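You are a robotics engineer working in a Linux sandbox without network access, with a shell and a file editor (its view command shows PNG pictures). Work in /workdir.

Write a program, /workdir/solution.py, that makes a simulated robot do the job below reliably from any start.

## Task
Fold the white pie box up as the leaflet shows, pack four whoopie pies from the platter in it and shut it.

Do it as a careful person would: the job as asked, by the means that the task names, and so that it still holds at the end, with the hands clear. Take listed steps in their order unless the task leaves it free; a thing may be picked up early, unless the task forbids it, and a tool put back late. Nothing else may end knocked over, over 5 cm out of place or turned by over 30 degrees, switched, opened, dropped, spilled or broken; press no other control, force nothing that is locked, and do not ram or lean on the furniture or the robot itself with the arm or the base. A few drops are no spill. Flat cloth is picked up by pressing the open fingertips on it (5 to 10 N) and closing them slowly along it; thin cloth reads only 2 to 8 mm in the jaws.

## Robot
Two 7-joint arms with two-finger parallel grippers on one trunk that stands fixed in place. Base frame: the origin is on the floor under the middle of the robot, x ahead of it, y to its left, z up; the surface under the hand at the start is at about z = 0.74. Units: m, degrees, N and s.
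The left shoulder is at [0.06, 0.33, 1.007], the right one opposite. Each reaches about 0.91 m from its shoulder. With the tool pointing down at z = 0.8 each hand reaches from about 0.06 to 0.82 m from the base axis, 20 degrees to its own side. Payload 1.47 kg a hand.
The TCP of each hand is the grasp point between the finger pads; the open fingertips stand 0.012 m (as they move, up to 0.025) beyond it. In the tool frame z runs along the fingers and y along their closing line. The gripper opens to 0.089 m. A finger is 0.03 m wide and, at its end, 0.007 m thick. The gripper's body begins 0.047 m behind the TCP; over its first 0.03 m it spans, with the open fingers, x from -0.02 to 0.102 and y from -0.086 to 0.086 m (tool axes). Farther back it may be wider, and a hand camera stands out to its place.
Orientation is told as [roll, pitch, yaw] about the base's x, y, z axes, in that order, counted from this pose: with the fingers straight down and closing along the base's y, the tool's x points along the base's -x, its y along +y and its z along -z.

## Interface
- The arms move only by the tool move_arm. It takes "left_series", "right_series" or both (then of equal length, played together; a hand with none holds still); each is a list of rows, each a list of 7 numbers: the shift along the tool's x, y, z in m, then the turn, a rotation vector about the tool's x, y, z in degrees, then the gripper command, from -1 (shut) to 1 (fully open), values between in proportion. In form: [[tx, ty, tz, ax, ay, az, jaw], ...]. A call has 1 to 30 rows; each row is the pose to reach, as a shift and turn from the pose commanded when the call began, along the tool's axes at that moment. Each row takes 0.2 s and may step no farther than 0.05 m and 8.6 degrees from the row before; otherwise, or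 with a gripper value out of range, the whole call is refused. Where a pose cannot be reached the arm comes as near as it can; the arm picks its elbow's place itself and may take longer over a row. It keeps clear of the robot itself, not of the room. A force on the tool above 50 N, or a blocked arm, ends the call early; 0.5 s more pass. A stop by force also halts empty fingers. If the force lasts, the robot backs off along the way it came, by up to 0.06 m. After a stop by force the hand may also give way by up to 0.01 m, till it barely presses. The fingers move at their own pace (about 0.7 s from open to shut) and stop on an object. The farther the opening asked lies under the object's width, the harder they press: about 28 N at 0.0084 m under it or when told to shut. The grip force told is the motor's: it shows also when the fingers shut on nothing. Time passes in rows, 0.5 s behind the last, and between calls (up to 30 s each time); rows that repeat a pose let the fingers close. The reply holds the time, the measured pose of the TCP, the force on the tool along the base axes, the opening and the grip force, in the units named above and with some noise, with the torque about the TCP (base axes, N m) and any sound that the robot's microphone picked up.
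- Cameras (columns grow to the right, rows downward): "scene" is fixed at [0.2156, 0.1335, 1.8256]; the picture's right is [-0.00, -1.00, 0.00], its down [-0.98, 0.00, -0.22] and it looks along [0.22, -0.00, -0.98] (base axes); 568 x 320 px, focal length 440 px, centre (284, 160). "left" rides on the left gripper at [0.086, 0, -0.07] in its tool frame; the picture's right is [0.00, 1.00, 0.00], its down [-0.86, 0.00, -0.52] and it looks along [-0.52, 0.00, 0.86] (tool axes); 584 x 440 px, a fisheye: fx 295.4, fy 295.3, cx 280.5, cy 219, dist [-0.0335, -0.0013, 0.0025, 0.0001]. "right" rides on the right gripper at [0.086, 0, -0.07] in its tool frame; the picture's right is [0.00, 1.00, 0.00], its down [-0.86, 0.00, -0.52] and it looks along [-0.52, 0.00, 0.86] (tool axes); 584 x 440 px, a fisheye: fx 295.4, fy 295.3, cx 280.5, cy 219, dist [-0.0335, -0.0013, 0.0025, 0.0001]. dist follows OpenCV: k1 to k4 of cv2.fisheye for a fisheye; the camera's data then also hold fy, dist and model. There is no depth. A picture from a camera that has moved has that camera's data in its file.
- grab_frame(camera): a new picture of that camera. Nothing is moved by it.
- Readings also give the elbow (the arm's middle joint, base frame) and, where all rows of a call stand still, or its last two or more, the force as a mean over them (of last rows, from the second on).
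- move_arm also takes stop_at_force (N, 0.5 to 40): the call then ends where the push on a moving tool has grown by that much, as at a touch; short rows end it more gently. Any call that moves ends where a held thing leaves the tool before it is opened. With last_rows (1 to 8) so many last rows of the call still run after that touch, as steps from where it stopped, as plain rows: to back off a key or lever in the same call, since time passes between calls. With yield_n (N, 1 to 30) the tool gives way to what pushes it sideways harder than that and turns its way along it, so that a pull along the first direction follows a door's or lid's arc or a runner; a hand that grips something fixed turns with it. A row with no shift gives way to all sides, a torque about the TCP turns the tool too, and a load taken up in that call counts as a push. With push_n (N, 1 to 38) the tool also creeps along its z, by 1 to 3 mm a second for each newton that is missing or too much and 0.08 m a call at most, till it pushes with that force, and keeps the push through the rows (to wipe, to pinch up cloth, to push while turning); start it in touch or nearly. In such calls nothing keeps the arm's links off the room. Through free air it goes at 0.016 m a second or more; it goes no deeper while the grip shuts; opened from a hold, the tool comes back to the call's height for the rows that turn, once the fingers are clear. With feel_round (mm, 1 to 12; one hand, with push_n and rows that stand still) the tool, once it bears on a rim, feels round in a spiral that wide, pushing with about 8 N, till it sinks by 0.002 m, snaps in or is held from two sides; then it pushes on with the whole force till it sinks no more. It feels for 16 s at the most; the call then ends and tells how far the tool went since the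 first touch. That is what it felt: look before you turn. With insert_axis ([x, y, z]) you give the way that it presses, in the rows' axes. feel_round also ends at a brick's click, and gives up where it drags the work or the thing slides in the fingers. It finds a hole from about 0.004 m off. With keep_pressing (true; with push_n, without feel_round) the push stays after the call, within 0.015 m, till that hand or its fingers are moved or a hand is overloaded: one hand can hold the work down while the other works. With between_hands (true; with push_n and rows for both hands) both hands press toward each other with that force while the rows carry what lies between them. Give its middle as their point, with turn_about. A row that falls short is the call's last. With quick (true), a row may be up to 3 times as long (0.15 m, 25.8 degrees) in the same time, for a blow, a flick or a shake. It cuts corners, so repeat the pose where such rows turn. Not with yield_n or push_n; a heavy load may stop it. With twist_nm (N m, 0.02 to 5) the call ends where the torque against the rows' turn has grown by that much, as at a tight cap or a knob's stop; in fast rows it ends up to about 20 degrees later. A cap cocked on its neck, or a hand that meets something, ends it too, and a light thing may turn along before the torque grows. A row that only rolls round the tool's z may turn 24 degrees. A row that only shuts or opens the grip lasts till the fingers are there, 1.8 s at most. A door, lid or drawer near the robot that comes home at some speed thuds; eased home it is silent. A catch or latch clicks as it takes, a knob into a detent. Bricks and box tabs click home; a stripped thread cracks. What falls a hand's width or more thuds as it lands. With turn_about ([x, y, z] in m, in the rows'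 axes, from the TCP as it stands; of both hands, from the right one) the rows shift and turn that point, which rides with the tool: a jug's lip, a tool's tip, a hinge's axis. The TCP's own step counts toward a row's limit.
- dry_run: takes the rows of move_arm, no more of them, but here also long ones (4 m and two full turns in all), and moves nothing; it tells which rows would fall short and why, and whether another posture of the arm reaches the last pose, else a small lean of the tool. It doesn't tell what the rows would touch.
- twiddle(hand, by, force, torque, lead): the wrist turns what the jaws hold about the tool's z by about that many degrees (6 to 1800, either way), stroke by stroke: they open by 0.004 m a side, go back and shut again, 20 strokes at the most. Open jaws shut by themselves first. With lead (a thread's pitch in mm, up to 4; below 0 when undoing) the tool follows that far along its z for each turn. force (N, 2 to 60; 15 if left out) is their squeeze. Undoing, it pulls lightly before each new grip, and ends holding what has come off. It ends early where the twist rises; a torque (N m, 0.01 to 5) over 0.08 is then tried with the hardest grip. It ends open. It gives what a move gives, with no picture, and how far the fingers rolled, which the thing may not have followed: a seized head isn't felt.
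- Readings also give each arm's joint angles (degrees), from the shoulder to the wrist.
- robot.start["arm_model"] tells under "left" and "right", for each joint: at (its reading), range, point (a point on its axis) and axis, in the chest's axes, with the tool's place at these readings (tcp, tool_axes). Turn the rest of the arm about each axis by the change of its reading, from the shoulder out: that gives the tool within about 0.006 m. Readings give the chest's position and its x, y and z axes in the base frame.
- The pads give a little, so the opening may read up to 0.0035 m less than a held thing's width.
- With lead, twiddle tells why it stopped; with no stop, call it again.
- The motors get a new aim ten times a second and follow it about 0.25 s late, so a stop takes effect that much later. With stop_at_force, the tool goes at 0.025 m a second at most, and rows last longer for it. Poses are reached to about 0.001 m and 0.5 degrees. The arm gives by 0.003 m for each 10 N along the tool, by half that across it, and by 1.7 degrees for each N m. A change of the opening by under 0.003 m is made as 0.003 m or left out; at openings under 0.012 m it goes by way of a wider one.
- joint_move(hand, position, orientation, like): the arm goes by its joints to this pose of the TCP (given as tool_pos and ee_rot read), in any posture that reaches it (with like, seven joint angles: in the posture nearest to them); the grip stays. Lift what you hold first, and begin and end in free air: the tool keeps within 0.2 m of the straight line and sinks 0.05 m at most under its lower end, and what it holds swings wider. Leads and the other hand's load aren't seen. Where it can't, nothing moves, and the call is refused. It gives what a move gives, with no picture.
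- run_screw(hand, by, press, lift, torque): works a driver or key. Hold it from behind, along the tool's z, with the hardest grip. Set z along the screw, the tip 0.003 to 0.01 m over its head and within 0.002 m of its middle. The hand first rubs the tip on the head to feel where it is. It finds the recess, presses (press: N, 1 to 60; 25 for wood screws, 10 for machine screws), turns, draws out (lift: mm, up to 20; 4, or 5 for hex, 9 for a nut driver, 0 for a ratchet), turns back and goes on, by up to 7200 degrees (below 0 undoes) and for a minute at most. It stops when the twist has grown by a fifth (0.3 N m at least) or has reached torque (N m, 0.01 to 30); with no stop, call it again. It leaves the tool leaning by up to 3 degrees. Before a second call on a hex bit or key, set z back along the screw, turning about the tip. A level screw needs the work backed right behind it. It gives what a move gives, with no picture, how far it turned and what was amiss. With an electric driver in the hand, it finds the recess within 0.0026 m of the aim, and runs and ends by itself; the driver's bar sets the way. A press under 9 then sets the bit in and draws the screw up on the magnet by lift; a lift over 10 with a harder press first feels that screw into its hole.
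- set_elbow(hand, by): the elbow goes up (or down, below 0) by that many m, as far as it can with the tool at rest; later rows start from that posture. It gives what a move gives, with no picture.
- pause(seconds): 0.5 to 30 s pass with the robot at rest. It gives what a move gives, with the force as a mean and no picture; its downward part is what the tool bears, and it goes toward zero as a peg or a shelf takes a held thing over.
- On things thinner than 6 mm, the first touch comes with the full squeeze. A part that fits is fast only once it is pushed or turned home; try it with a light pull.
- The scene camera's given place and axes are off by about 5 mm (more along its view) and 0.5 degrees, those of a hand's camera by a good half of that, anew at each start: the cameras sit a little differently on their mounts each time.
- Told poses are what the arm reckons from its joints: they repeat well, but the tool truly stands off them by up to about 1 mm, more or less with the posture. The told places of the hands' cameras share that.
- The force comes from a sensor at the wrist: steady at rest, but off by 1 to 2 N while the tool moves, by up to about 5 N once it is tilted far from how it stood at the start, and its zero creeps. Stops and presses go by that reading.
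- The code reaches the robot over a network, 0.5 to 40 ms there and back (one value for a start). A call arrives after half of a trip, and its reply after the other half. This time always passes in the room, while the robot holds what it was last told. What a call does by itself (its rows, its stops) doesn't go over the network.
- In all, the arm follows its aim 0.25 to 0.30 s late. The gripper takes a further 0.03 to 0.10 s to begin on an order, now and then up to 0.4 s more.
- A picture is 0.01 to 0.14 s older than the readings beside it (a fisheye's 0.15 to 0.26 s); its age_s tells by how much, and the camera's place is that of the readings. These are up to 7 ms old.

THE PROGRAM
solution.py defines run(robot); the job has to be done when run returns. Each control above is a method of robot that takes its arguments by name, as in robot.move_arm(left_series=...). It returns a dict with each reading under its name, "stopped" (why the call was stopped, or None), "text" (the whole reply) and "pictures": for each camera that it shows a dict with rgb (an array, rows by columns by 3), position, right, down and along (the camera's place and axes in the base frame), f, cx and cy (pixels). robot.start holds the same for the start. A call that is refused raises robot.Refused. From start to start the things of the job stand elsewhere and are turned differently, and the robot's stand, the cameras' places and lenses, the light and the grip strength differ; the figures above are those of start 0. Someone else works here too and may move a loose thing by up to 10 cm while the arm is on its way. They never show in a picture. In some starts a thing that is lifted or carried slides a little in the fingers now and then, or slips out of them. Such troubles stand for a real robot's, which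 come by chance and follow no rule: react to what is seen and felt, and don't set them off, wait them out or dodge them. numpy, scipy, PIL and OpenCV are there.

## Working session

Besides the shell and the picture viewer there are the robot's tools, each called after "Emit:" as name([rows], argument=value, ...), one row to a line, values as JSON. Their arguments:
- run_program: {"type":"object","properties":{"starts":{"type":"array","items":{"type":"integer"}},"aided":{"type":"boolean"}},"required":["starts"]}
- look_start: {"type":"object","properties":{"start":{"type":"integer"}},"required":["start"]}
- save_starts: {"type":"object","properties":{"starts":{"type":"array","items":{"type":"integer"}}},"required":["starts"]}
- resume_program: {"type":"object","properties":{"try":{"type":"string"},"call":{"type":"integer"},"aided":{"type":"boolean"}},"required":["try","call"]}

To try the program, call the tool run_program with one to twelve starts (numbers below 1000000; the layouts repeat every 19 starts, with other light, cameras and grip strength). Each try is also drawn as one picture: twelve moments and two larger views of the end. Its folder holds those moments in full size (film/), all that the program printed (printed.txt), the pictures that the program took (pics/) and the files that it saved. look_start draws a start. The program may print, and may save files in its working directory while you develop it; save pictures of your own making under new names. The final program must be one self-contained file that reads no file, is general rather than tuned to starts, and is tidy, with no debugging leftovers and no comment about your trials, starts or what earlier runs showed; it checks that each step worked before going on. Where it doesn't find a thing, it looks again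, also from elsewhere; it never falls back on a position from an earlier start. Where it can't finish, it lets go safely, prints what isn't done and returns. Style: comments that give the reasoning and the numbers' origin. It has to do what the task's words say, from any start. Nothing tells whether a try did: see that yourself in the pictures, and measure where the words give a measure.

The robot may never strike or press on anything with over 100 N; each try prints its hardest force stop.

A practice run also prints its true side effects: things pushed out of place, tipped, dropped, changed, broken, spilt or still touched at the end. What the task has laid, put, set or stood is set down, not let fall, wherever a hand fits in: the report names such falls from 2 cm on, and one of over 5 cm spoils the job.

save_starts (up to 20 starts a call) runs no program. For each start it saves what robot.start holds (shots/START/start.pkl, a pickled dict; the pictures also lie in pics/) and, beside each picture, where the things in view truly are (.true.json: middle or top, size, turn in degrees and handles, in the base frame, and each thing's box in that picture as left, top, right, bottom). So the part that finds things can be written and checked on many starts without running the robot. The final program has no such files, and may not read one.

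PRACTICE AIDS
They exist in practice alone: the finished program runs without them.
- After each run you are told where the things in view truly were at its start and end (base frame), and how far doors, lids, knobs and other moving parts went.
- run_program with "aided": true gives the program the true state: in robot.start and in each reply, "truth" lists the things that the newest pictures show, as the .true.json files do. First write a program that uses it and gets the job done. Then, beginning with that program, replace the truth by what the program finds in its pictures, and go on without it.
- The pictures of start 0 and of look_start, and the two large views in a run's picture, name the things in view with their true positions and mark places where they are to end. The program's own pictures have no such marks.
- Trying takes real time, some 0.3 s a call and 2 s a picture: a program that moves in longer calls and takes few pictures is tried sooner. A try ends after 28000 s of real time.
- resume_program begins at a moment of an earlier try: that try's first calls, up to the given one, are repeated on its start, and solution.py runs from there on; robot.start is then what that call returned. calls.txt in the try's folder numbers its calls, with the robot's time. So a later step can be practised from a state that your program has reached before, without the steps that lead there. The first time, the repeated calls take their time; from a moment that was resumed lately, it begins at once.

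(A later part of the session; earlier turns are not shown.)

```bash
cd /workdir; cat dev/s1.py; echo ------------; cat dev/s2.py; echo -----------; cat dev/r0.py; echo ----------; cat dev/r.py; echo; cat tools.py; cat mont.py; cat last.sh
```

```text
HOLD={L:rx(-35),R:rx(35)}
UP=A(0,0,1)
def other(h): return R if h==L else L
def hold(b,F,h,u,v,n=22,Q=None):
    Q=HOLD[h] if Q is None else Q
    b.go(h,[b.up(h,110),F.pose((u,v,90),Q),F.pose((u,v,11),Q)],hold=1)
    b.touch(h,(0,0,-15)); return b.press(h,n)
def unhold(b,h,z=110):
    b.let(h); p,M=b.meas(h)
    b.go(h,[(p+A(0,0,3),b.cmd[h][1],b.cmd[h][2])],step=5)
    b.go(h,[b.up(h,z)])
def drag(b,F,G):
    pt={L:(0,210),R:(0,-125)}
    b.both({h:[b.up(h,110),F.pose((*pt[h],90)),F.pose((*pt[h],12))] for h in pt},hold=1)
    z={}
    for h in (L,R):
        b.touch(h,(0,0,-15)); z[h]=b.cmd[h][0][2]-740-tip(0); b.rep(h,'touch',F)
    C={h:b.give(h) for h in pt}
    n=int(max(np.linalg.norm(G.o-F.o)/10,abs(G.yaw-F.yaw)/2))+1
    H=[Frame(*(F.o+(G.o-F.o)*k/n)[:2],F.yaw+(G.yaw-F.yaw)*k/n) for k in range(0,n+1)]
    path={}
    for h in pt:
        d=G.pt((*pt[h],0))-F.pt((*pt[h],0)); d/=np.linalg.norm(d)+1
        path[h]=[shift(K.pose((*pt[h],z[h])),C[h]@(A(0,0,-8)+2.6*d*(K is not H[0]))) for K in H+[G]]+[G.pose((*pt[h],z[h]+2))]
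    b.play(path)
    b.both({L:[b.up(L,150)],R:[b.up(R,150)]})
def shift(pose,d): return pose[0]+d,pose[1],pose[2]
def about(axis,d): return Rot.from_rotvec(np.asarray(axis,float)*d,degrees=True).as_matrix()
class Lift:
    """lat: unit vector from the finger that starts the lift to the one that takes over"""
    def __init__(s,b,F,h,crease,out,lat,Q,length,T,N,at,n=24,QH=None):
        s.b,s.F,s.h,s.g,s.Q,s.len,s.T,s.N=b,F,h,other(h),Q,length,T,N
        s.c=A(*crease,0); s.o=A(*out,0); s.t=A(*lat,0); s.ow=F.B@s.o; s.ds=0; s.z0=0
        b.go(h,[b.up(h,110),s.P(length+9,90,5,0),s.P(length+9,9,5,0)],hold=1)
        b.touch(h,(0,0,-15)); s.z0=b.cmd[h][0][2]-740-tip(40); b.rep(h,'table',F); s.f0=b.force(h); s.C=b.give(h)
        s.G=hold(b,F,s.g,*at,n,QH)
    def P(s,d,z,yaw=0,roll=0,w=40):
        """d: foremost corner out from the crease, z: lowest corner over the table"""
        K=about(np.cross(s.t,s.o),yaw)@about(np.cross(UP,s.t),roll)
        e=w/2+7; corners=np.array([K@(s.t*e*k-s.o*15) for k in (-1,1)])
        p=s.c+s.o*(d+s.ds-(corners@s.o).min())+UP*(z+s.z0-corners[:,2].min())
        return s.F.pose(p,K@s.Q,w)
    def play(s,rows):
        """rows: out, up, push in, push up[, yaw, roll, opening]"""
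        f=[-s.ow*r[2]+UP*r[3] for r in rows]
        s.b.play({s.h:[shift(s.P(*r[:2],*(r[4:] or (0,0,0))),s.C@k) for r,k in zip(rows,f)],s.g:[s.G(-k*A(.75,.75,0)) for k in f]})
        s.b.rep(s.h,'lift',s.F); s.b.ang()
        return (s.b.force(s.h)-s.f0)@s.ow
    def stroke(s,top=88):
        l,N,T=s.len,s.N,s.T; gap=7
        s.play([(l+4,0,0,-2,5,0)]+[(l,0,N*k,-2.5,5,0) for k in (0,.3,.65,1,1)])
        s.ds+=s.F.B.T@(s.b.meas(s.h)[0]-s.P(l,0,5,0)[0])@s.o; print('   ds',s.ds)
        t=lambda a: T*np.interp(a,[0,14,60,90],[0,1,.75,.65])
        a0=np.degrees(gap/l)
        rows=[(l,0,N,t(a0*k)-1,5,8*k) for k in (.1,.25,.45,.65,.85,1)]
        rows+=[(l,0,N*.9,t(a0)-1,y,8) for y in (3,1,-1,-3,-5)]
        for a in np.r_[np.linspace(a0,30,int(l/10))[1:],np.arange(36,top+1,6.5)]:
            n=min(N*.9,1.25*t(a)/sind(a))
            rows.append((l*cosd(a),l*sind(a)-np.interp(a,[25,88],[gap,gap+7]),n,max(-1,(t(a)-n*sind(a))/cosd(a)),-5,8))
        n=s.play(rows+rows[-1:])
        s.play([(l*cosd(a)+e,l*sind(a)-14,0,0,-5,8) for a,e in ((80,0),(70,0),(60,0),(50,1),(42,4),(38,8))])
        return n
def side(b,F,h,sg):
    K=Lift(b,F,h,(sg*91.5,0),(sg,0),(0,sg),np.eye(3),50.5,5.6,12,(-sg*10,-sg*15))
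    n=K.stroke(); print('   n',n)
    K.play([(50,22,0,0,-2,4,0),(50,24,0,0)])
    rows=[(36,25,0,0),(26,30,2,0),(15,34,3,0),(5,34,4,0),(-5,34,4,0),(-13,34,4,-1),(-21,34,4,-2),(-28,33,4,-3),(-33,31,4,-3),(-36,29,4,-4)]
    K.play(rows+rows[-1:]*20)
    K.play([(s,z,0,0) for s,z in ((-33,32),(-28,38),(-15,46),(0,53),(10,60),(10,90))])
def ear(b,F,h,su,sv):
    P=lambda u,v,z=22: F.pose((su*u,sv*v,z))
    b.go(h,[b.up(h,110),P(130,128,90),P(130,128)])
    b.go(h,[P(78,128),P(55,115),P(57,69)],step=12,hold=15); b.rep(h,'ear',F); b.ang()
    b.go(h,[P(55,110),P(55,112,90)],step=20,hold=1); b.ang('released')
def front(b,F):
    h=R
    b.go(h,[b.up(h,110),F.pose((0,-215,100))]); b.spin(h,-90); b.joints(h)
    K=Lift(b,F,h,(0,-96.5),(0,-1),(-1,0),rz(-90),108,2.6,8,(0,0),22)
    print('n',K.stroke())
    b.go(h,[F.pose((0,-225,110),rz(-90),48)]); b.spin(h,90)
    b.ang('FRONT LIFTED')
    unhold(b,L); b.jaw(L,44); b.spin(L,90); b.pic('scene'); b.pause(); b.ang('READY')
def pinch(b,F,h,u,v,Q,z=22):
    b.go(h,[F.pose((u*1.05,v,100),Q,44),F.pose((u*1.05,v,z),Q,44)])
    b.go(h,[F.pose((u,v,z),Q,20)],hold=1); b.go(h,[F.pose((u,v,z),Q,0)],hold=3); b.rep(h,'pinch',F); b.ang(); b.held.add(h)
def roll(b,F):
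    h=R
    def surf(a,k,r=38):
        n=A(0,-sind(a+k),-cosd(a+k)); d=A(0,-cosd(a+k),sind(a+k)); H=A(0,-96.5-51.2*cosd(a),1.5+51.2*sind(a))
        return (H+d*(r+7) if k<=90 else H+A(0,7,0)+d*r)+1.5*n,n
    Y=lambda t: A(0,cosd(t),sind(t))
    def shut(p,n,t): return F.pose(p+n*7*abs(Y(t)@n),rx(t),0)
    def P(p,t,w): return F.pose(p-Y(t)*w/2,rx(t),w)
    pinch(b,F,L,91.5,35,rx(-30)@rz(90))
    b.go(h,[F.pose((0,-205,110),rx(30),0),F.pose((0,-200,48),rx(30),0)])
    way=[shut(*surf(a,0,36),30) for a in (35,45,55,65,75,85)]
    b.go(h,way,step=16); C=b.give(h)
    b.go(h,[shift(shut(*surf(90,k,36),30),-C@F.B@surf(90,k)[1]*min(5,k/10)) for k in (0,15,30,45,60,75,85,95,100)],step=8,hold=10); b.rep(h,'b100',F); b.ang()
    b.go(h,[shut(*surf(a,k),t) for a,k,t in ((90,90,32),(80,75,36),(70,65,40),(55,60,43),(40,55,45),(30,50,45))],step=12); b.rep(h,'back',F); b.ang()
    b.go(h,[P(surf(30,50)[0],45,62)],step=8,hold=3); b.rep(h,'opened',F); b.ang()
    for a,k,t in ((45,60,45),(55,63,45),(65,65,45),(75,70,44),(83,78,41)):
        b.go(h,[P(surf(a,k)[0],t,62)],step=8,hold=1); b.rep(h,'a%d'%a,F); b.ang()
    for k,t in ((90,35),(105,30),(120,24),(135,17),(150,11),(160,7),(170,3),(180,0)):
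        p,n=surf(90,k)
        b.go(h,[shift(P(p,t,(p[1]+98)/cosd(t)),C@A(0,0,-5*n[2]))],step=6,hold=2); b.rep(h,'b%d'%k,F); b.ang()
        if k in (90,120,160): b.pic('right')
    b.jaw(h,0,3); b.rep(h,'shut',F); b.ang()
    b.pic('right'); b.pic('scene')
    b.jaw(h,40,2); b.ang('open'); b.go(h,[b.up(h,130)],hold=2); b.ang('ROLLED')
------------
def slide(b,F,G):
    h=R; P=lambda K,z,w: K.pose((0,-93,z),np.eye(3),w)
    b.go(h,[b.up(h,110),P(F,100,40),P(F,25,40)]); b.go(h,[P(F,25,18)],hold=1); b.go(h,[P(F,25,0)],hold=3); b.rep(h,'grip',F)
    n=int(max(np.linalg.norm(G.o-F.o)/15,abs(G.yaw-F.yaw)/2))+1
    b.go(h,[P(Frame(*(F.o+(G.o-F.o)*k/n)[:2],F.yaw+(G.yaw-F.yaw)*k/n),25,0) for k in range(1,n+1)],hold=2); b.rep(h,'slid',G)
    b.go(h,[P(G,25,36)],hold=2); b.go(h,[P(G,100,36)]); b.ang()
def over(K,top,wait=20):
    l=K.len; r=.72*l
    K.play([(l,.42*l,0,0,-2,4,0),(l,.46*l,0,0,0,0,0)])
    rows=[(l*cosd(a)+1.5,min(r,l*sind(a)-8),3*(a>50),0,0,0,0) for a in (45,60,75,90)]
    for a in np.linspace(90,top,int((top-90)/11)+2)[1:]:
        rows.append((r*cosd(a)+1.5*sind(a),1.5+r*sind(a)-1.5*cosd(a),5*sind(a),5*cosd(a),0,0,0))
    K.play(rows+rows[-1:]*wait)
    K.play([((r+e)*cosd(a),(r+e)*sind(a)+3,0,0,0,0,0) for a,e in ((top-8,0),(top-25,2),(top-45,5),(105,12),(90,22),(85,60))])
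def wing(b,F,sg,top):
    K=Lift(b,F,L,(sg*87,245),(sg,0),(0,1),np.eye(3),42.5,6,12,(-sg*22,228),24,rx(42)@rz(180*(sg<0)))
    print('n',K.stroke()); over(K,top); b.joints(L); b.joints(R)
    b.go(L,[F.pose((sg*100,340,130))]); unhold(b,R); b.go(R,[F.pose((0,60,130),rz(180*(sg<0)))])
def flap(b,F):
    b.go(L,[F.pose((0,380,130))]); b.spin(L,270); b.joints(L)
    K=Lift(b,F,L,(0,330.5),(0,1),(1,0),rz(-90),42.5,6,12,(-15,225),24,rx(42))
    print('n',K.stroke()); b.go(L,[F.pose((0,400,30),rz(-90),40),F.pose((0,400,110),rz(-90),40)])
    unhold(b,R); b.go(R,[F.pose((0,60,130))])
def lid_up(b,F):
    hold(b,F,R,0,10,18)
    pinch(b,F,L,87,270,rx(-25)@rz(-90),20)
    H=A(0,96.5,1.5)
    P=lambda a,w=0,e=0: F.pose(H+rx(a)@(A(87,270,20+e)-H),rx(a-25)@rz(-90),w)
    b.go(L,[P(a) for a in range(5,90,5)]+[P(88)],step=20,hold=12); b.rep(L,'up',F); b.pic('scene'); b.ang(); b.joints(L)
    b.go(L,[P(a) for a in range(80,30,-5)],step=20,hold=1); b.rep(L,'down',F); b.ang()
    b.go(L,[P(35,30)],hold=2); b.let(L); b.go(L,[P(35,30,90)]); b.ang()
    unhold(b,R); b.go(R,[F.pose((0,-150,130))])
def corner(F,p,t,sg):
    """narrow face pushing toward sg*v, p = leading corner"""
    return F.pose(A(*p)-sg*15*A(0,cosd(t),sind(t)),rx(t)@rz(90*sg),0)
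def shut(b,F):
    def lidpt(a,g,s,d):
        k=a+g
        return A(0,96.5+51.2*cosd(a),1.5+51.2*sind(a))+s*A(0,cosd(k),sind(k))+d*A(0,-sind(k),cosd(k))
    def flappt(g,f,r=26): return lidpt(90,g,182.8+r*cosd(f)+1.5*sind(f),r*sind(f)-1.5*cosd(f))
    P=lambda a,g,r,t: corner(F,lidpt(a,g,r,-1.5),t,-1)
    b.spin(R,-270)
    b.go(R,[corner(F,(0,-115,100),15,1),corner(F,(0,-108,30),15,1),corner(F,(0,-98,30),15,1)]); b.joints(R)
    b.go(L,[corner(F,(0,400,220),-10,-1),corner(F,(0,385,45),-30,-1),P(10,0,168,-30)]); b.joints(L)
    b.go(L,[P(a,g,r,-30) for a,g,r in ((20,0,168),(35,0,166),(50,0,165),(65,0,164),(80,0,162),(90,0,160),(90,15,157),(90,30,155))]+[P(90,45,153,-24)],step=15,hold=1); b.rep(L,'g45',F); b.pic('scene'); b.ang()
    b.go(R,[corner(F,(0,-150,40),12,1),corner(F,(0,-150,170),12,1)])
    b.go(L,[P(90,54,152,-20),P(90,62,152,-16)],step=15,hold=1); b.rep(L,'g62',F); b.ang()
    b.go(R,[corner(F,flappt(62,45)+A(0,0,25),12,1)]); b.go(R,[corner(F,flappt(63,51),12,1)],step=8,hold=1); b.rep(R,'take',F); b.pic('right'); b.ang(); b.held.add(R)
    b.go(L,[b.off(L,(0,10,20))],step=8); b.go(L,[corner(F,(0,120,130),-16,-1),corner(F,(0,112,44),-16,-1)]); b.go(L,[corner(F,(0,98,44),-16,-1)],step=5,hold=1); b.rep(L,'back',F); b.pic('right'); b.ang()
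    CL,CR=b.give(L),b.give(R); back=b.cmd[L]
    for g,f in ((63,60),(63,70),(63,80),(64,90),(66,100),(70,104),(74,104),(77,103),(80,101)):
        n=6.5*min(1,(f-45)/50); k=F.B@A(0,sind(g),-cosd(g))*n
        b.both({R:[shift(corner(F,flappt(g,f),12,1),CR@k)],L:[shift(back,-CL@(k*A(1,1,0)))]},step=4,hold=1); b.rep(R,'g%d f%d'%(g,f),F); b.rep(L,'',F); b.ang()
    b.pic('right')
    b.both({R:[shift(corner(F,flappt(80,97),12,1),F.B@A(0,-8,0))],L:[back]},step=3,hold=2); b.ang('let go'); b.let(R)
    b.go(R,[b.off(R,(0,-10,0)),b.off(R,(0,-10,45)),F.pose((0,-62,105),rz(90))]); b.pic('right'); b.ang('wait')
    for z in (80,70,62,57,54,53):
        b.go(R,[F.pose((0,-66,z),rz(90))],step=4,hold=1); b.rep(R,'z%d'%z,F); b.ang()
    b.still(R,10); b.go(R,[F.pose((0,-66,70),rz(90))],step=4,hold=2); b.ang('off')
    b.go(L,[b.off(L,(0,20,0)),F.pose((0,200,160),rz(-90))]); b.go(R,[F.pose((0,-130,160),rz(90))]); b.pic('right'); b.pic('scene'); b.ang('free')
-----------
def run(robot):
    b=Bot(robot)
    b.pic('scene')
    F=b.true_frame(); print(F.o,F.yaw)
    G=Frame(430,260,0)
    drag(b,F,G); b.pic('scene'); F=b.true_frame(); print(F.o,F.yaw); b.joints(L); b.joints(R)
    b.go(L,[F.pose((10,100,120))])
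    side(b,F,R,-1); b.joints(R)
    b.go(R,[F.pose((-80,-120,110))])
    unhold(b,L); b.go(L,[F.pose((100,60,130))])
    b.pic('scene'); F=b.true_frame(); print(F.o,F.yaw)
    side(b,F,L,1); b.joints(L)
    b.go(L,[F.pose((80,60,110))])
    unhold(b,R); b.go(R,[F.pose((-100,-130,130))])
    b.pic('scene'); F=b.true_frame(); print(F.o,F.yaw); b.ang('SIDES DONE')
    hold(b,F,L,0,20,17)
    ear(b,F,R,-1,-1); ear(b,F,R,1,-1)
    unhold(b,L); b.pic('scene'); b.pause(); b.ang('EARS DONE')
    F=b.true_frame(); front(b,F); F=b.true_frame(); roll(b,F); b.pic('left'); b.jaw(L,40); unhold(b,L); b.pic('scene'); b.pause(); b.ang('FRONT DONE')
----------
def run(robot):
    b=Bot(robot); b.pic('scene'); F=b.true_frame(); h=R
    pies=[A(549,-105),A(598,-183),A(476,-151),A(525,-229)]
    for c,ws in zip(pies,((61,58,55,52),(60,57,54,51),(62,59,56,53,50),(61,58,55,52,49,46))):
        K=Frame(*c,-13)
        b.go(h,[b.up(h,110),K.pose((0,0,100),w=72),K.pose((0,0,17),w=72)],step=25,hold=2); b.rep(h,'down',K)
        for w in ws:
            b.go(h,[K.pose((0,0,17),w=w)],hold=3); b.rep(h,'w%d'%w,K)
        b.pic('right'); f0=b.pause(1)[h+'_wrist_force']
        b.rel(h,(0,0,30),step=10,hold=3); b.rep(h,'up',K); print(f0,b.pause(1)[h+'_wrist_force']); b.pic('right'); print([p['centre'] for p in b.pies],b.pies[0])
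        b.rel(h,(0,0,-30),step=10,hold=1); b.go(h,[K.pose((0,0,17),w=72)],hold=2)
    b.go(h,[b.up(h,110)]); b.pic('right')

import json,numpy as np,cv2
from PIL import Image
def load(p):
    c=json.load(open(p.replace('.png','.json')))
    c={k:(np.array(v) if isinstance(v,list) else v) for k,v in c.items()}
    c['rgb']=np.array(Image.open(p).convert('RGB'))
    return c
def project(c,P):
    d=np.asarray(P,float)-c['position']
    x,y,z=d@c['right'],d@c['down'],d@c['along']
    if c.get('model')=='fisheye':
        r=np.hypot(x,y)+1e-12; th=np.arctan2(r,z); k=c['dist']
        td=th*(1+k[0]*th**2+k[1]*th**4+k[2]*th**6+k[3]*th**8)
        return np.stack([c['cx']+c['f']*td*x/r,c['cy']+c['fy']*td*y/r],-1)
    return np.stack([c['cx']+c['f']*x/z,c['cy']+c['f']*y/z],-1)
def ortho(c,o,ex,ey,w,h,s):
    u,v=np.meshgrid(np.arange(w)*s,np.arange(h)*s)
    P=np.asarray(o)+u[...,None]*np.asarray(ex)+v[...,None]*np.asarray(ey)
    q=project(c,P).astype(np.float32)
    return cv2.remap(c['rgb'],q[...,0],q[...,1],cv2.INTER_CUBIC)
import sys,glob
from PIL import Image,ImageDraw
def mont(fs,out,cols=3,rot=True,scale=1.0):
    ims=[Image.open(f).convert('RGB') for f in fs]
    ims=[im.rotate(180) if (rot and 'scene' not in f and 'film' not in f) else im for im,f in zip(ims,fs)]
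    ims=[im.resize((int(im.width*scale),int(im.height*scale)),Image.LANCZOS) for im in ims]
    W=max(i.width for i in ims);H=max(i.height for i in ims)
    M=Image.new('RGB',(W*cols,H*((len(ims)+cols-1)//cols)))
    for i,(im,f) in enumerate(zip(ims,fs)):
        ImageDraw.Draw(im).text((3,3),f.split('/')[-1],fill=(255,255,0))
        M.paste(im,((i%cols)*W,(i//cols)*H))
    M.save(out)
if __name__=='__main__':
    mont(sys.argv[3:],sys.argv[1],int(sys.argv[2]))
#!/bin/bash
d=$(ls -d runs/* | tail -1); echo $d; cat $d/log.txt $d/printed.txt | sed -e "s/left /l/g; s/right /r/g; s/front ear/FE/g; s/back ear/BE/g; s/lid wing/W/g; s/'//g; s/  */ /g; s/[lr]BE: -[0-9]\.[0-9],\? \?//g" | if [ -n "$2" ]; then sed -e 's/\(wall top\|inner wall\|front wall\|[lr]FE\|[lr]side\): [-0-9.]*,\? \?//g'; else cat; fi | cut -c1-${1:-260}; date
```

```bash
cd /workdir; mkdir -p /tmp/v; python mont.py /tmp/v/a.png 3 shots/0/pics/000_scene.png shots/0/pics/000_left.png shots/0/pics/000_right.png shots/5/pics/000_scene.png shots/5/pics/000_left.png shots/5/pics/000_right.png shots/11/pics/000_scene.png shots/11/pics/000_left.png shots/11/pics/000_right.png; ls runs/033_start0 runs/033_start0/pics runs/026_start0 runs/027_start0; cat shots/0/pics/000_scene.true.json | head -c 3000
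```

```text
runs/026_start0:
calls.txt
film
film.png
log.txt
pics
printed.txt
solution.py

runs/027_start0:
calls.txt
film
film.png
log.txt
pics
printed.txt
solution.py

runs/033_start0:
calls.txt
film
film.png
log.txt
pics
printed.txt
solution.py

runs/033_start0/pics:
231_scene.json
231_scene.png
248_scene.json
248_scene.png
256_scene.json
256_scene.png
263_scene.json
263_scene.png
271_scene.json
271_scene.png
276_right.json
276_right.png
280_right.json
280_right.png
291_right.json
291_right.png
294_right.json
294_right.png
305_right.json
305_right.png
306_scene.json
306_scene.png
308_scene.json
308_scene.png
{"time_s": 0.0, "things": [{"name": "white pie box", "centre": [0.443, 0.244, 0.741], "size": [0.183, 0.193, 0.003], "yaw": -5.0, "tilt": 0, "foot_top_z": [0.74, 0.743], "box": [198, 138, 278, 205]}, {"name": "whoopie pie", "centre": [0.549, -0.105, 0.766], "size": [0.054, 0.054, 0.028], "yaw": 172.0, "tilt": 0, "foot_top_z": [0.752, 0.78], "box": [369, 110, 391, 131]}, {"name": "white pie box inside", "top": [0.443, 0.246, 0.743], "size": [0.156, 0.156], "yaw": -5.0}, {"name": "whoopie pie", "centre": [0.598, -0.183, 0.766], "size": [0.054, 0.054, 0.028], "yaw": 102.0, "tilt": 0, "foot_top_z": [0.752, 0.78], "box": [400, 91, 422, 113]}, {"name": "whoopie pie", "centre": [0.476, -0.151, 0.766], "size": [0.054, 0.054, 0.028], "yaw": -118.0, "tilt": 0, "foot_top_z": [0.752, 0.78], "box": [390, 138, 412, 160]}, {"name": "whoopie pie", "centre": [0.525, -0.229, 0.766], "size": [0.054, 0.054, 0.028], "yaw": 32.0, "tilt": 0, "foot_top_z": [0.752, 0.78], "box": [419, 119, 442, 140]}, {"name": "white pie box front wall", "centre": [0.431, 0.122, 0.741], "moves": "turns", "axis": [-1.0, 0.09, 0.0], "pivot": [0.434, 0.148, 0.741], "now": -0.0, "shut_open": [90.0, 0.0], "box":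 [276, 139, 302, 207]}, {"name": "white pie box wall top", "centre": [0.428, 0.093, 0.741], "moves": "turns", "axis": [-1.0, 0.09, 0.0], "pivot": [0.429, 0.097, 0.741], "now": -0.0, "shut_open": [90.0, 0.0], "box": [297, 139, 305, 205]}, {"name": "platter", "centre": [0.537, -0.167, 0.746], "size": [0.175, 0.19, 0.012], "yaw": 32.0, "tilt": 0, "foot_top_z": [0.74, 0.752], "box": [354, 81, 452, 175]}, {"name": "white pie box inner wall", "centre": [0.426, 0.065, 0.741], "handles": [[0.424, 0.048, 0.741]], "moves": "turns", "axis": [-1.0, 0.09, 0.0], "pivot": [0.428, 0.09, 0.741], "now": 0.0, "shut_open": [90.0, 0.0], "box": [299, 136, 325, 206]}, {"name": "white pie box right front ear", "centre": [0.548, 0.111, 0.741], "handles": [[0.541, 0.089, 0.741]], "moves": "turns", "axis": [-1.0, 0.09, 0.0], "pivot": [0.551, 0.14, 0.741], "now": -0.0, "shut_open": [90.0, 0.0]}, {"name": "white pie box left front ear", "centre": [0.315, 0.133, 0.741], "handles": [[0.323, 0.109, 0.741]], "moves": "turns", "axis": [-1.0, 0.09, 0.0], "pivot": [0.317, 0.162, 0.741], "now": -0.0, "shut_open": [90.0, 0.0], "box": [273, 205, 299, 226]}, {"name": "white pie box right side", "centre": [0.559, 0.233, 0.741], "moves": "turns", "axis": [-0.09, -1.0, 0.0], "pivot": [0.534, 0.235, 0.741], "now": 0.0, "shut_open": [90.0, 0.0]}, {"name": "white pie box left side", "centre": [0.326, 0.255, 0.741], "moves": "turns", "axis": [0.09, 1.0, 0.0], "pivot": [0.352, 0.253, 0.741], "now": 0.0, "shut_open": [90.0, 0.0], "box": [199, 197, 275, 225]}, {"name": "white pie box back wall", "centre": [0.454, 0.366, 0.741], "moves": "turns", "axis": [1.0, -0.09, 0.0], "pivot": [0.452, 0.34, 0.741], "now": -0.0, "shut_open": [90.0, 0.0], "box": [181, 134, 206, 197]}, {"name": "leaflet", "centre": [0.745, 0.223, 0.873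], "size": [0.4
```

View /tmp/v/a.png

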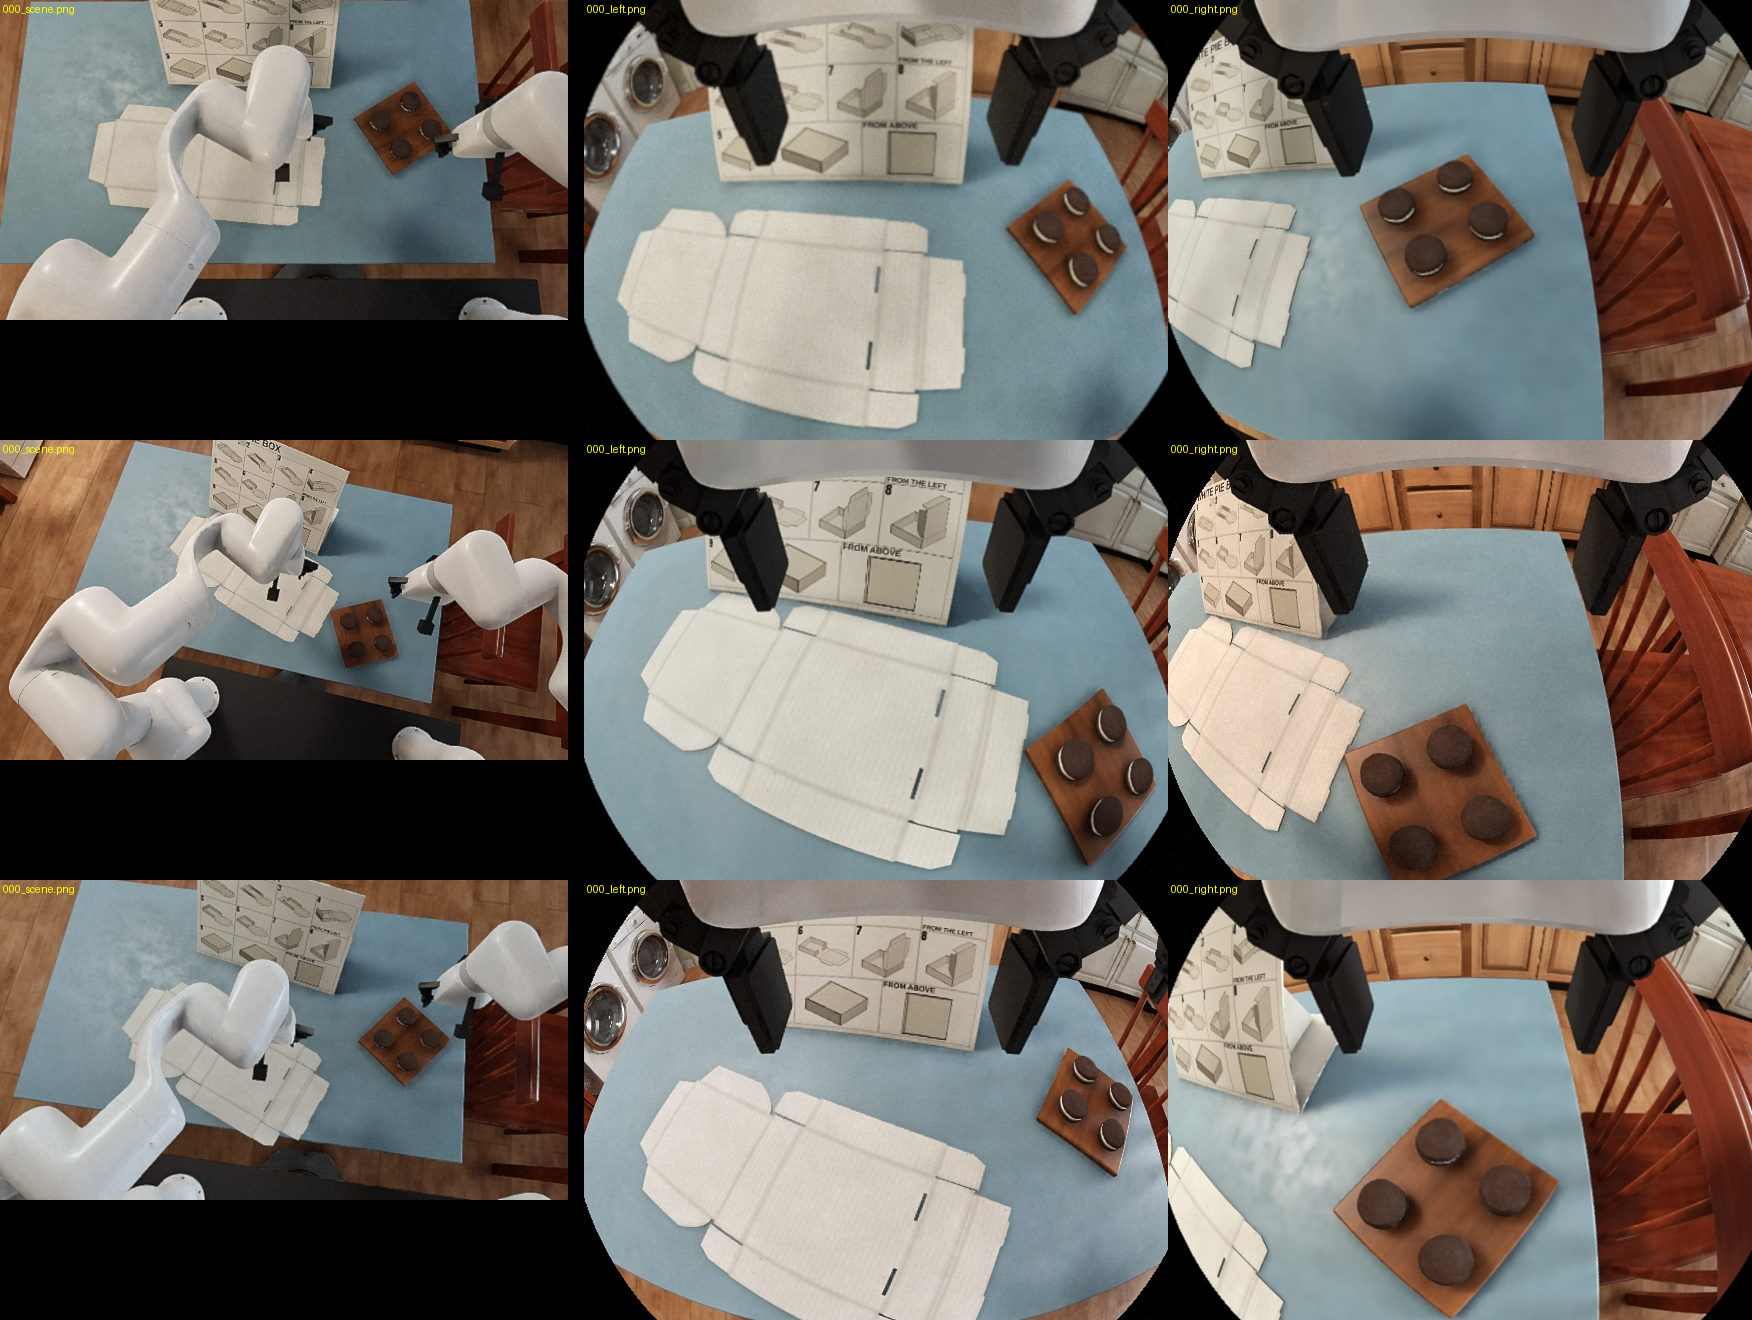

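```bash
cd /workdir; for r in 026 027 029 030 031 033; do echo "=== $r"; awk '/^def run/{f=1} f' runs/${r}_start0/solution.py; done; echo; cat runs/026_start0/log.txt | cut -c1-250; cat runs/027_start0/log.txt | cut -c1-250
```

```text
=== 026
def run(robot):
    b=Bot(robot); b.pic('scene'); h=R
    F=b.true_frame(); b.held.add(L)
    Y=lambda t: A(0,cosd(t),sind(t))
    def O(z,t,w,v=-98): return F.pose(A(0,v,z)+Y(t)*w/2,rx(t),w)
    def st(m,*p,hold=2): b.go(h,[O(*p)],step=3,hold=hold); b.rep(h,m,F); b.ang(); b.rep(L,'L',F)
    st('down',6,5,29)
    st('close',6,3,23)
    b.go(h,[(*O(6,3,22)[:2],0)],hold=3); b.rep(h,'shut',F); b.ang()
    for z in (9,12,15,18,21):
        w=b.last[h+'_opening']*1000
        b.go(h,[(*O(z,3,w)[:2],0)],hold=3); b.rep(h,'z%d'%z,F); b.ang(); b.rep(L,'L',F)
    b.pic('right')
    for z in (15,9,6):
        w=b.last[h+'_opening']*1000
        b.go(h,[(*O(z,0,w)[:2],0)],hold=3); b.rep(h,'z%d'%z,F); b.ang()
    b.pic('right')
    b.jaw(h,40,2); b.ang('open'); b.go(h,[b.up(h,130)],hold=2); b.ang('ROLLED')
=== 027
def run(robot):
    b=Bot(robot); b.pic('scene'); h=R
    F=b.true_frame()
    b.jaw(L,40,2); b.go(L,[b.up(L,120)]); b.go(L,[F.pose((60,120,140),rz(90),0)])
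    b.go(h,[F.pose((0,-90,100))],hold=3); b.pic('right'); b.ang()
    b.go(h,[F.pose((0,-90,64))],hold=1); b.touch(h,(0,0,-15)); b.rep(h,'touch',F); b.ang()
    p,M,w=b.cmd[h]; C=b.give(h)
    for n in (5,10,15,20,28):
        r=b.go(h,[(p+C@A(0,0,-n),M,w)],hold=3); b.rep(h,'p%d'%n,F); b.ang()
    print(r['text'])
    b.still(h,15); b.ang()
    b.go(h,[F.pose((0,-90,100))],hold=3); b.ang('free')
    b.go(h,[F.pose((0,-20,120),rx(0),80)],hold=3); b.pic('right'); b.pause(5); b.ang()
=== 029
def run(robot):
    b=Bot(robot); b.pic('scene')
    F=b.true_frame(); b.spin(L,-90)
    G=Frame(420,130,0); slide(b,F,G); b.pic('scene'); F=b.true_frame(); print(F.o,F.yaw)
    hold(b,F,R,0,10,17)
    ear(b,F,L,-1,1); ear(b,F,L,1,1)
    b.go(L,[F.pose((0,300,130))])
    unhold(b,R); b.pic('scene'); b.pause(); b.ang('EARS DONE'); F=b.true_frame()
    wing(b,F,-1,160); b.pic('scene'); b.pause(); b.ang('WING DONE'); F=b.true_frame()
    wing(b,F,1,160); b.pic('scene'); b.pause(); b.ang('WING DONE'); F=b.true_frame()
    flap(b,F,172); b.pic('scene'); b.pause(); b.ang('FLAP DONE')
=== 030
def run(robot):
    b=Bot(robot); b.pic('scene')
    F=b.true_frame(); b.go(R,[F.pose((0,0,130))]); b.spin(R,-180)
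    wing(b,F,-1,160); b.pic('scene'); b.pause(); b.ang('WING DONE'); F=b.true_frame(); b.spin(R,180)
    wing(b,F,1,160); b.pic('scene'); b.pause(); b.ang('WING DONE'); F=b.true_frame()
    flap(b,F,172); b.pic('scene'); b.pause(); b.ang('FLAP DONE')
=== 031
def run(robot):
    b=Bot(robot); b.pic('scene')
    F=b.true_frame(); lid_up(b,F); b.spin(L,-270); b.pic('scene'); b.pause(); b.ang('LID UP'); F=b.true_frame()
    shut(b,F); b.go(R,[b.off(R,(0,-20,0)),F.pose((0,-150,150))]); b.pic('scene'); b.pause(5); b.ang('SHUT')
=== 033
def run(robot):
    b=Bot(robot); b.pic('scene'); F=b.true_frame()
    flap(b,F); b.pic('scene'); b.ang('FLAP'); F=b.true_frame()
    lid_up(b,F); b.pic('scene'); b.pause(); b.ang('LID UP'); F=b.true_frame()
    shut(b,F); b.pause(20); b.pic('scene'); b.ang('SHUT')

   >> 2 ['stopped in row 4 (right hand): the held thing left the tool; the commanded pose is now the measured one']
   RESUME
#3 down r t165.6 tip [ -0.4 -83.8   7.7] err [-0.4 -0.5  0.4] F [0.4 0.7 0.6] w 0.0293 2.1
#3  {'inner wall': 58.4, 'front wall': 89.0, 'wall top': 96.7, 'right side': 90.0, 'left front ear': 89.6, 'right front ear': 89.6, 'right back ear': -5.2, 'left side': 90.0, 'left back ear': -3.3} [0.433, 0.26, 0.741] -1.0 0
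#3 L l t165.6 tip [91.5 34.6 21.7] err [0. 0. 0.] F [-0.3  0.4  1.1] w 0.0027 24.4
#4 close r t166.7 tip [ -0.5 -85.6   7.9] err [-0.5  0.6  1.2] F [-0.   0.9  1.8] w 0.0254 8.5
#4  {'inner wall': 63.4, 'front wall': 88.8, 'wall top': 96.3, 'right side': 89.9, 'left front ear': 89.5, 'right front ear': 89.5, 'right back ear': -5.2, 'left side': 90.0, 'left back ear': -3.3} [0.433, 0.26, 0.742] -1.0 0
#4 L l t166.7 tip [91.5 34.7 21.7] err [-0.   0.1  0. ] F [-0.1  1.1  0.9] w 0.0027 24.9
#5 shut r t168.2 tip [ -0.2 -86.9   7.8] err [-0.2 -0.3  1.2] F [-0.6 -0.4  2.7] w 0.0226 25.6
#5  {'inner wall': 74.4, 'front wall': 88.7, 'wall top': 88.7, 'right side': 89.8, 'left front ear': 89.5, 'right front ear': 89.5, 'right back ear': -5.2, 'left side': 89.8} [0.433, 0.259, 0.741] -1.0 0
#6 z9 r t169.5 tip [  0.  -86.6   9.1] err [ 0.  -0.2 -0.5] F [-0.5 -1.8 -1. ] w 0.0215 22.2
#6  {'inner wall': 79.5, 'front wall': 88.7, 'wall top': 85.2, 'right side': 89.8, 'left front ear': 89.5, 'right front ear': 89.5, 'right back ear': -5.2, 'left side': 89.7} [0.433, 0.26, 0.742] -1.0 0
#6 L l t169.5 tip [92.  35.8 22.1] err [0.5 1.3 0.4] F [0.5 2.8 1.2] w 0.0027 24.7
#7 z12 r t170.8 tip [ -0.6 -87.9  10.8] err [-0.5 -0.9 -1.8] F [-0.6 -2.4 -2.5] w 0.0191 21.5
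#7  {'inner wall': 87.8, 'front wall': 88.8, 'wall top': 79.8, 'right side': 89.9, 'left front ear': 89.5, 'right front ear': 89.5, 'right back ear': -5.2, 'left side': 89.6} [0.433, 0.26, 0.743] -1.0 1
#7 L l t170.8 tip [92.1 35.6 22.7] err [0.6 1.2 0.9] F [1.2 4.  2.6] w 0.0027 25.2
#8 z15 r t172.7 tip [ -0.6 -90.6  13.4] err [-0.4 -1.9 -2.2] F [-0.3 -3.2 -4. ] w 0.0117 27.7
#8  {'inner wall': 107.4, 'front wall': 89.7, 'wall top': 70.0, 'right side': 90.3, 'left front ear': 89.6, 'right front ear': 89.6, 'right back ear': -5.2, 'left side': 89.2} [0.433, 0.261, 0.745] -1.0 1
#8 L l t172.7 tip [92.1 36.1 23.3] err [0.7 1.6 1.6] F [0.8 4.5 4.1] w 0.0027 25.1
#9 z18 r t174.0 tip [ -1.1 -93.4  15.6] err [-0.8 -0.9 -2.7] F [ 1.  -0.5 -7. ] w 0.0117 27.1
#9  {'inner wall': 107.9, 'front wall': 89.7, 'wall top': 69.9, 'right side': 90.3, 'left front ear': 89.6, 'right front ear': 89.6, 'right back ear': -5.2, 'left side': 89.1} [0.432, 0.258, 0.747] -1.0 2
#9 L l t174.0 tip [91.9 33.8 24.4] err [ 0.4 -0.6  2.6] F [-0.7  2.2  6.9] w 0.0031 24.9
#10 z21 r t175.3 tip [ -0.6 -93.1  18. ] err [-0.2 -0.5 -3.2] F [ 0.9 -1.3 -9.4] w 0.0117 27.5
#10  {'inner wall': 108.1, 'front wall': 89.7, 'wall top': 69.8, 'right side': 90.4, 'left front ear': 89.6, 'right front ear': 89.6, 'right back ear': -5.2, 'left side': 89.1} [0.433, 0.259, 0.749] -1.0 2
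#10 L l t175.3 tip [92.1 34.  25.8] err [ 0.7 -0.3  4. ] F [-0.5  2.4  9.4] w 0.0031 24.9
#12 z15 r t176.7 tip [ -0.4 -92.6  14.2] err [-0.2 -0.4 -0.9] F [-0.2 -2.4 -4.8] w 0.0097 22.6
#12  {'inner wall': 109.5, 'front wall': 89.9, 'wall top': 70.6, 'right side': 90.5, 'left front ear': 89.6, 'right front ear': 89.6, 'right back ear': -5.2, 'left side': 89.1} [0.433, 0.26, 0.746] -1.0 1
#13 z9 r t178.0 tip [  0.1 -92.6   9.3] err [-0.   0.4  0.3] F [-0.2 -1.6  0.3] w 0.0097 21.8
#13  {'inner wall': 108.8, 'front wall': 89.9, 'wall top': 71.4, 'right side': 90.4, 'left front ear': 89.6, 'right front ear': 89.6, 'right back ear': -5.2, 'left side': 89.1, 'left back ear': -3.3} [0.433, 0.26, 0.743] -1.0 0
#14 z6 r t179.3 tip [  0.1 -92.7   8. ] err [-0.1  0.3  2. ] F [-1.2 -2.3  3.4] w 0.0094 22.1
#14  {'inner wall': 108.5, 'front wall': 89.9, 'wall top': 71.7, 'right side': 90.1, 'left front ear': 89.6, 'right front ear': 89.6, 'right back ear': -5.2, 'left side': 89.1, 'left back ear': -3.3} [0.433, 0.261, 0.742] -1.0 0
#16 open {'inner wall': 104.1, 'front wall': 89.7, 'wall top': 74.8, 'right side': 89.8, 'left front ear': 89.6, 'right front ear': 89.6, 'right back ear': -5.2, 'left side': 88.5} [0.432, 0.26, 0.742] -1.0 1
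#17 ROLLED {'right side': 89.7, 'wall top': 75.5, 'right back ear': -5.2, 'inner wall': 103.5, 'front wall': 89.6, 'right front ear': 89.6, 'left front ear': 89.6, 'left side': 88.5} [0.432, 0.26, 0.742] -1.0 1
#6  {'wall top': 75.6, 'inner wall': 103.4, 'front wall': 89.6, 'left front ear': 89.6, 'right front ear': 89.6, 'right back ear': -5.2, 'left side': 88.5, 'right side': 89.7, 'left back ear': -3.3} [0.432, 0.26, 0.742] -1.0 0
   >> 8 ['heard: click, click']
#8 touch r t190.4 tip [ -0.3 -89.9  55.2] err [0. 0. 0.] F [ 0.2  0.1 -0.3] w 0.0 20.6
#8  {'wall top': 80.5, 'inner wall': 98.6, 'front wall': 89.5, 'left front ear': 89.6, 'right front ear': 89.6, 'left side': 88.7, 'right side': 88.7, 'right back ear': -5.2, 'left back ear': -3.3} [0.433, 0.26, 0.742] -1.0 0
#9 p5 r t191.8 tip [ -0.7 -90.6  54.8] err [0.4 0.6 3.5] F [0.9 1.1 3.1] w 0.0 22.0
#9  {'wall top': 80.5, 'inner wall': 98.6, 'front wall': 89.5, 'left front ear': 89.6, 'right front ear': 89.6, 'left side': 88.7, 'right side': 88.7, 'right back ear': -5.2, 'left back ear': -3.3} [0.433, 0.26, 0.742] -1.0 0
#10 p10 r t193.1 tip [ -0.7 -90.5  54.6] err [1.3 2.  7.2] F [-0.3 -0.5  8.4] w 0.0 22.2
#10  {'wall top': 80.5, 'inner wall': 98.6, 'front wall': 89.5, 'left front ear': 89.6, 'right front ear': 89.6, 'left side': 88.7, 'right side': 88.7, 'right back ear': -5.2, 'left back ear': -3.3} [0.433, 0.26, 0.742] -1.0 0
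#11 p15 r t194.4 tip [ -0.7 -90.5  54.5] err [ 2.   3.2 11. ] F [-0.  -0.2 12.8] w 0.0 22.0
#11  {'wall top': 80.5, 'inner wall': 98.6, 'front wall': 89.5, 'left front ear': 89.6, 'right front ear': 89.6, 'left side': 88.7, 'right side': 88.7, 'right back ear': -5.2, 'left back ear': -3.3} [0.433, 0.26, 0.742] -1.0 0
#12 p20 r t195.7 tip [ -0.6 -90.5  54.5] err [ 2.9  4.5 14.8] F [ 0.9  0.8 16. ] w 0.0 21.5
#12  {'wall top': 80.7, 'inner wall': 98.4, 'front wall': 89.5, 'left front ear': 89.6, 'right front ear': 89.6, 'left side': 88.7, 'right side': 88.7, 'right back ear': -5.2, 'left back ear': -3.3} [0.433, 0.26, 0.742] -1.0 0
#13 p28 r t197.1 tip [ -0.7 -90.3  54. ] err [ 4.2  6.6 20.6] F [ 2.3  1.1 22.5] w 0.0 22.2
#13  {'wall top': 83.6, 'inner wall': 95.5, 'front wall': 89.5, 'left front ear': 89.6, 'right front ear': 89.6, 'left side': 88.9, 'right side': 88.9, 'right back ear': -5.2, 'left back ear': -3.3} [0.433, 0.26, 0.742] -1.0 0
time_s: 197.1
left_tool_pos: [0.4945, 0.3788, 0.904]
left_ee_rot: [0.0, 0.2, 89.0]
left_wrist_force: [0.5, 0.8, -0.2]
left_mean force: [0.44, 0.85, -0.21]
left_moment: [-0.12, 0.08, -0.01]
left_opening: 0.0
left_grip_force: 22.9
left_joint angles: [79.2, -14.7, -82.9, 129.2, -17.9, 54.0, -83.7]
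left_elbow: [0.098, 0.4069, 1.292]
right_tool_pos: [0.4294, 0.1689, 0.8182]
right_ee_rot: [1.4, -0.5, -1.0]
right_wrist_force: [2.3, 0.9, 22.6]
right_mean force: [2.29, 1.05, 22.5]
right_moment: [0.03, 0.21, -0.02]
right_opening: 0.0
right_grip_force: 22.2
right_joint angles: [39.8, 38.6, 17.2, 89.6, -13.0, 52.3, -117.9]
right_elbow: [0.2211, -0.176, 1.2049]
right joints allow a turn about the tool's z of: [330.0, -80.0]
chest position: [-0.0003, -0.0001, 1.007]
chest axes: [[1.0, 0.0, 0.0003], [0.0, 1.0, 0.0001], [-0.0003, -0.0001, 1.0]]
#14  {'wall top': 84.9, 'inner wall': 94.2, 'front wall': 89.5, 'left front ear': 89.6, 'right front ear': 89.6, 'left side': 88.9, 'right side': 88.9, 'right back ear': -5.2, 'left back ear': -3.3} [0.433, 0.26, 0.742] -1.0 0
#15 free {'wall top': 85.0, 'inner wall': 94.2, 'front wall': 89.4, 'right front ear': 89.6, 'left front ear': 89.6, 'right back ear': -5.2, 'right side': 88.9, 'left side': 88.9} [0.43, 0.256, 0.741] -1.0 0
#18  {'wall top': 85.0, 'inner wall': 94.2, 'front wall': 89.4, 'right back ear': -5.2, 'right side': 88.9, 'left side': 88.9, 'right front ear': 89.6, 'left front ear': 89.6, 'left back ear': -3.3} [0.43, 0.256, 0.741] -1.0 0
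```

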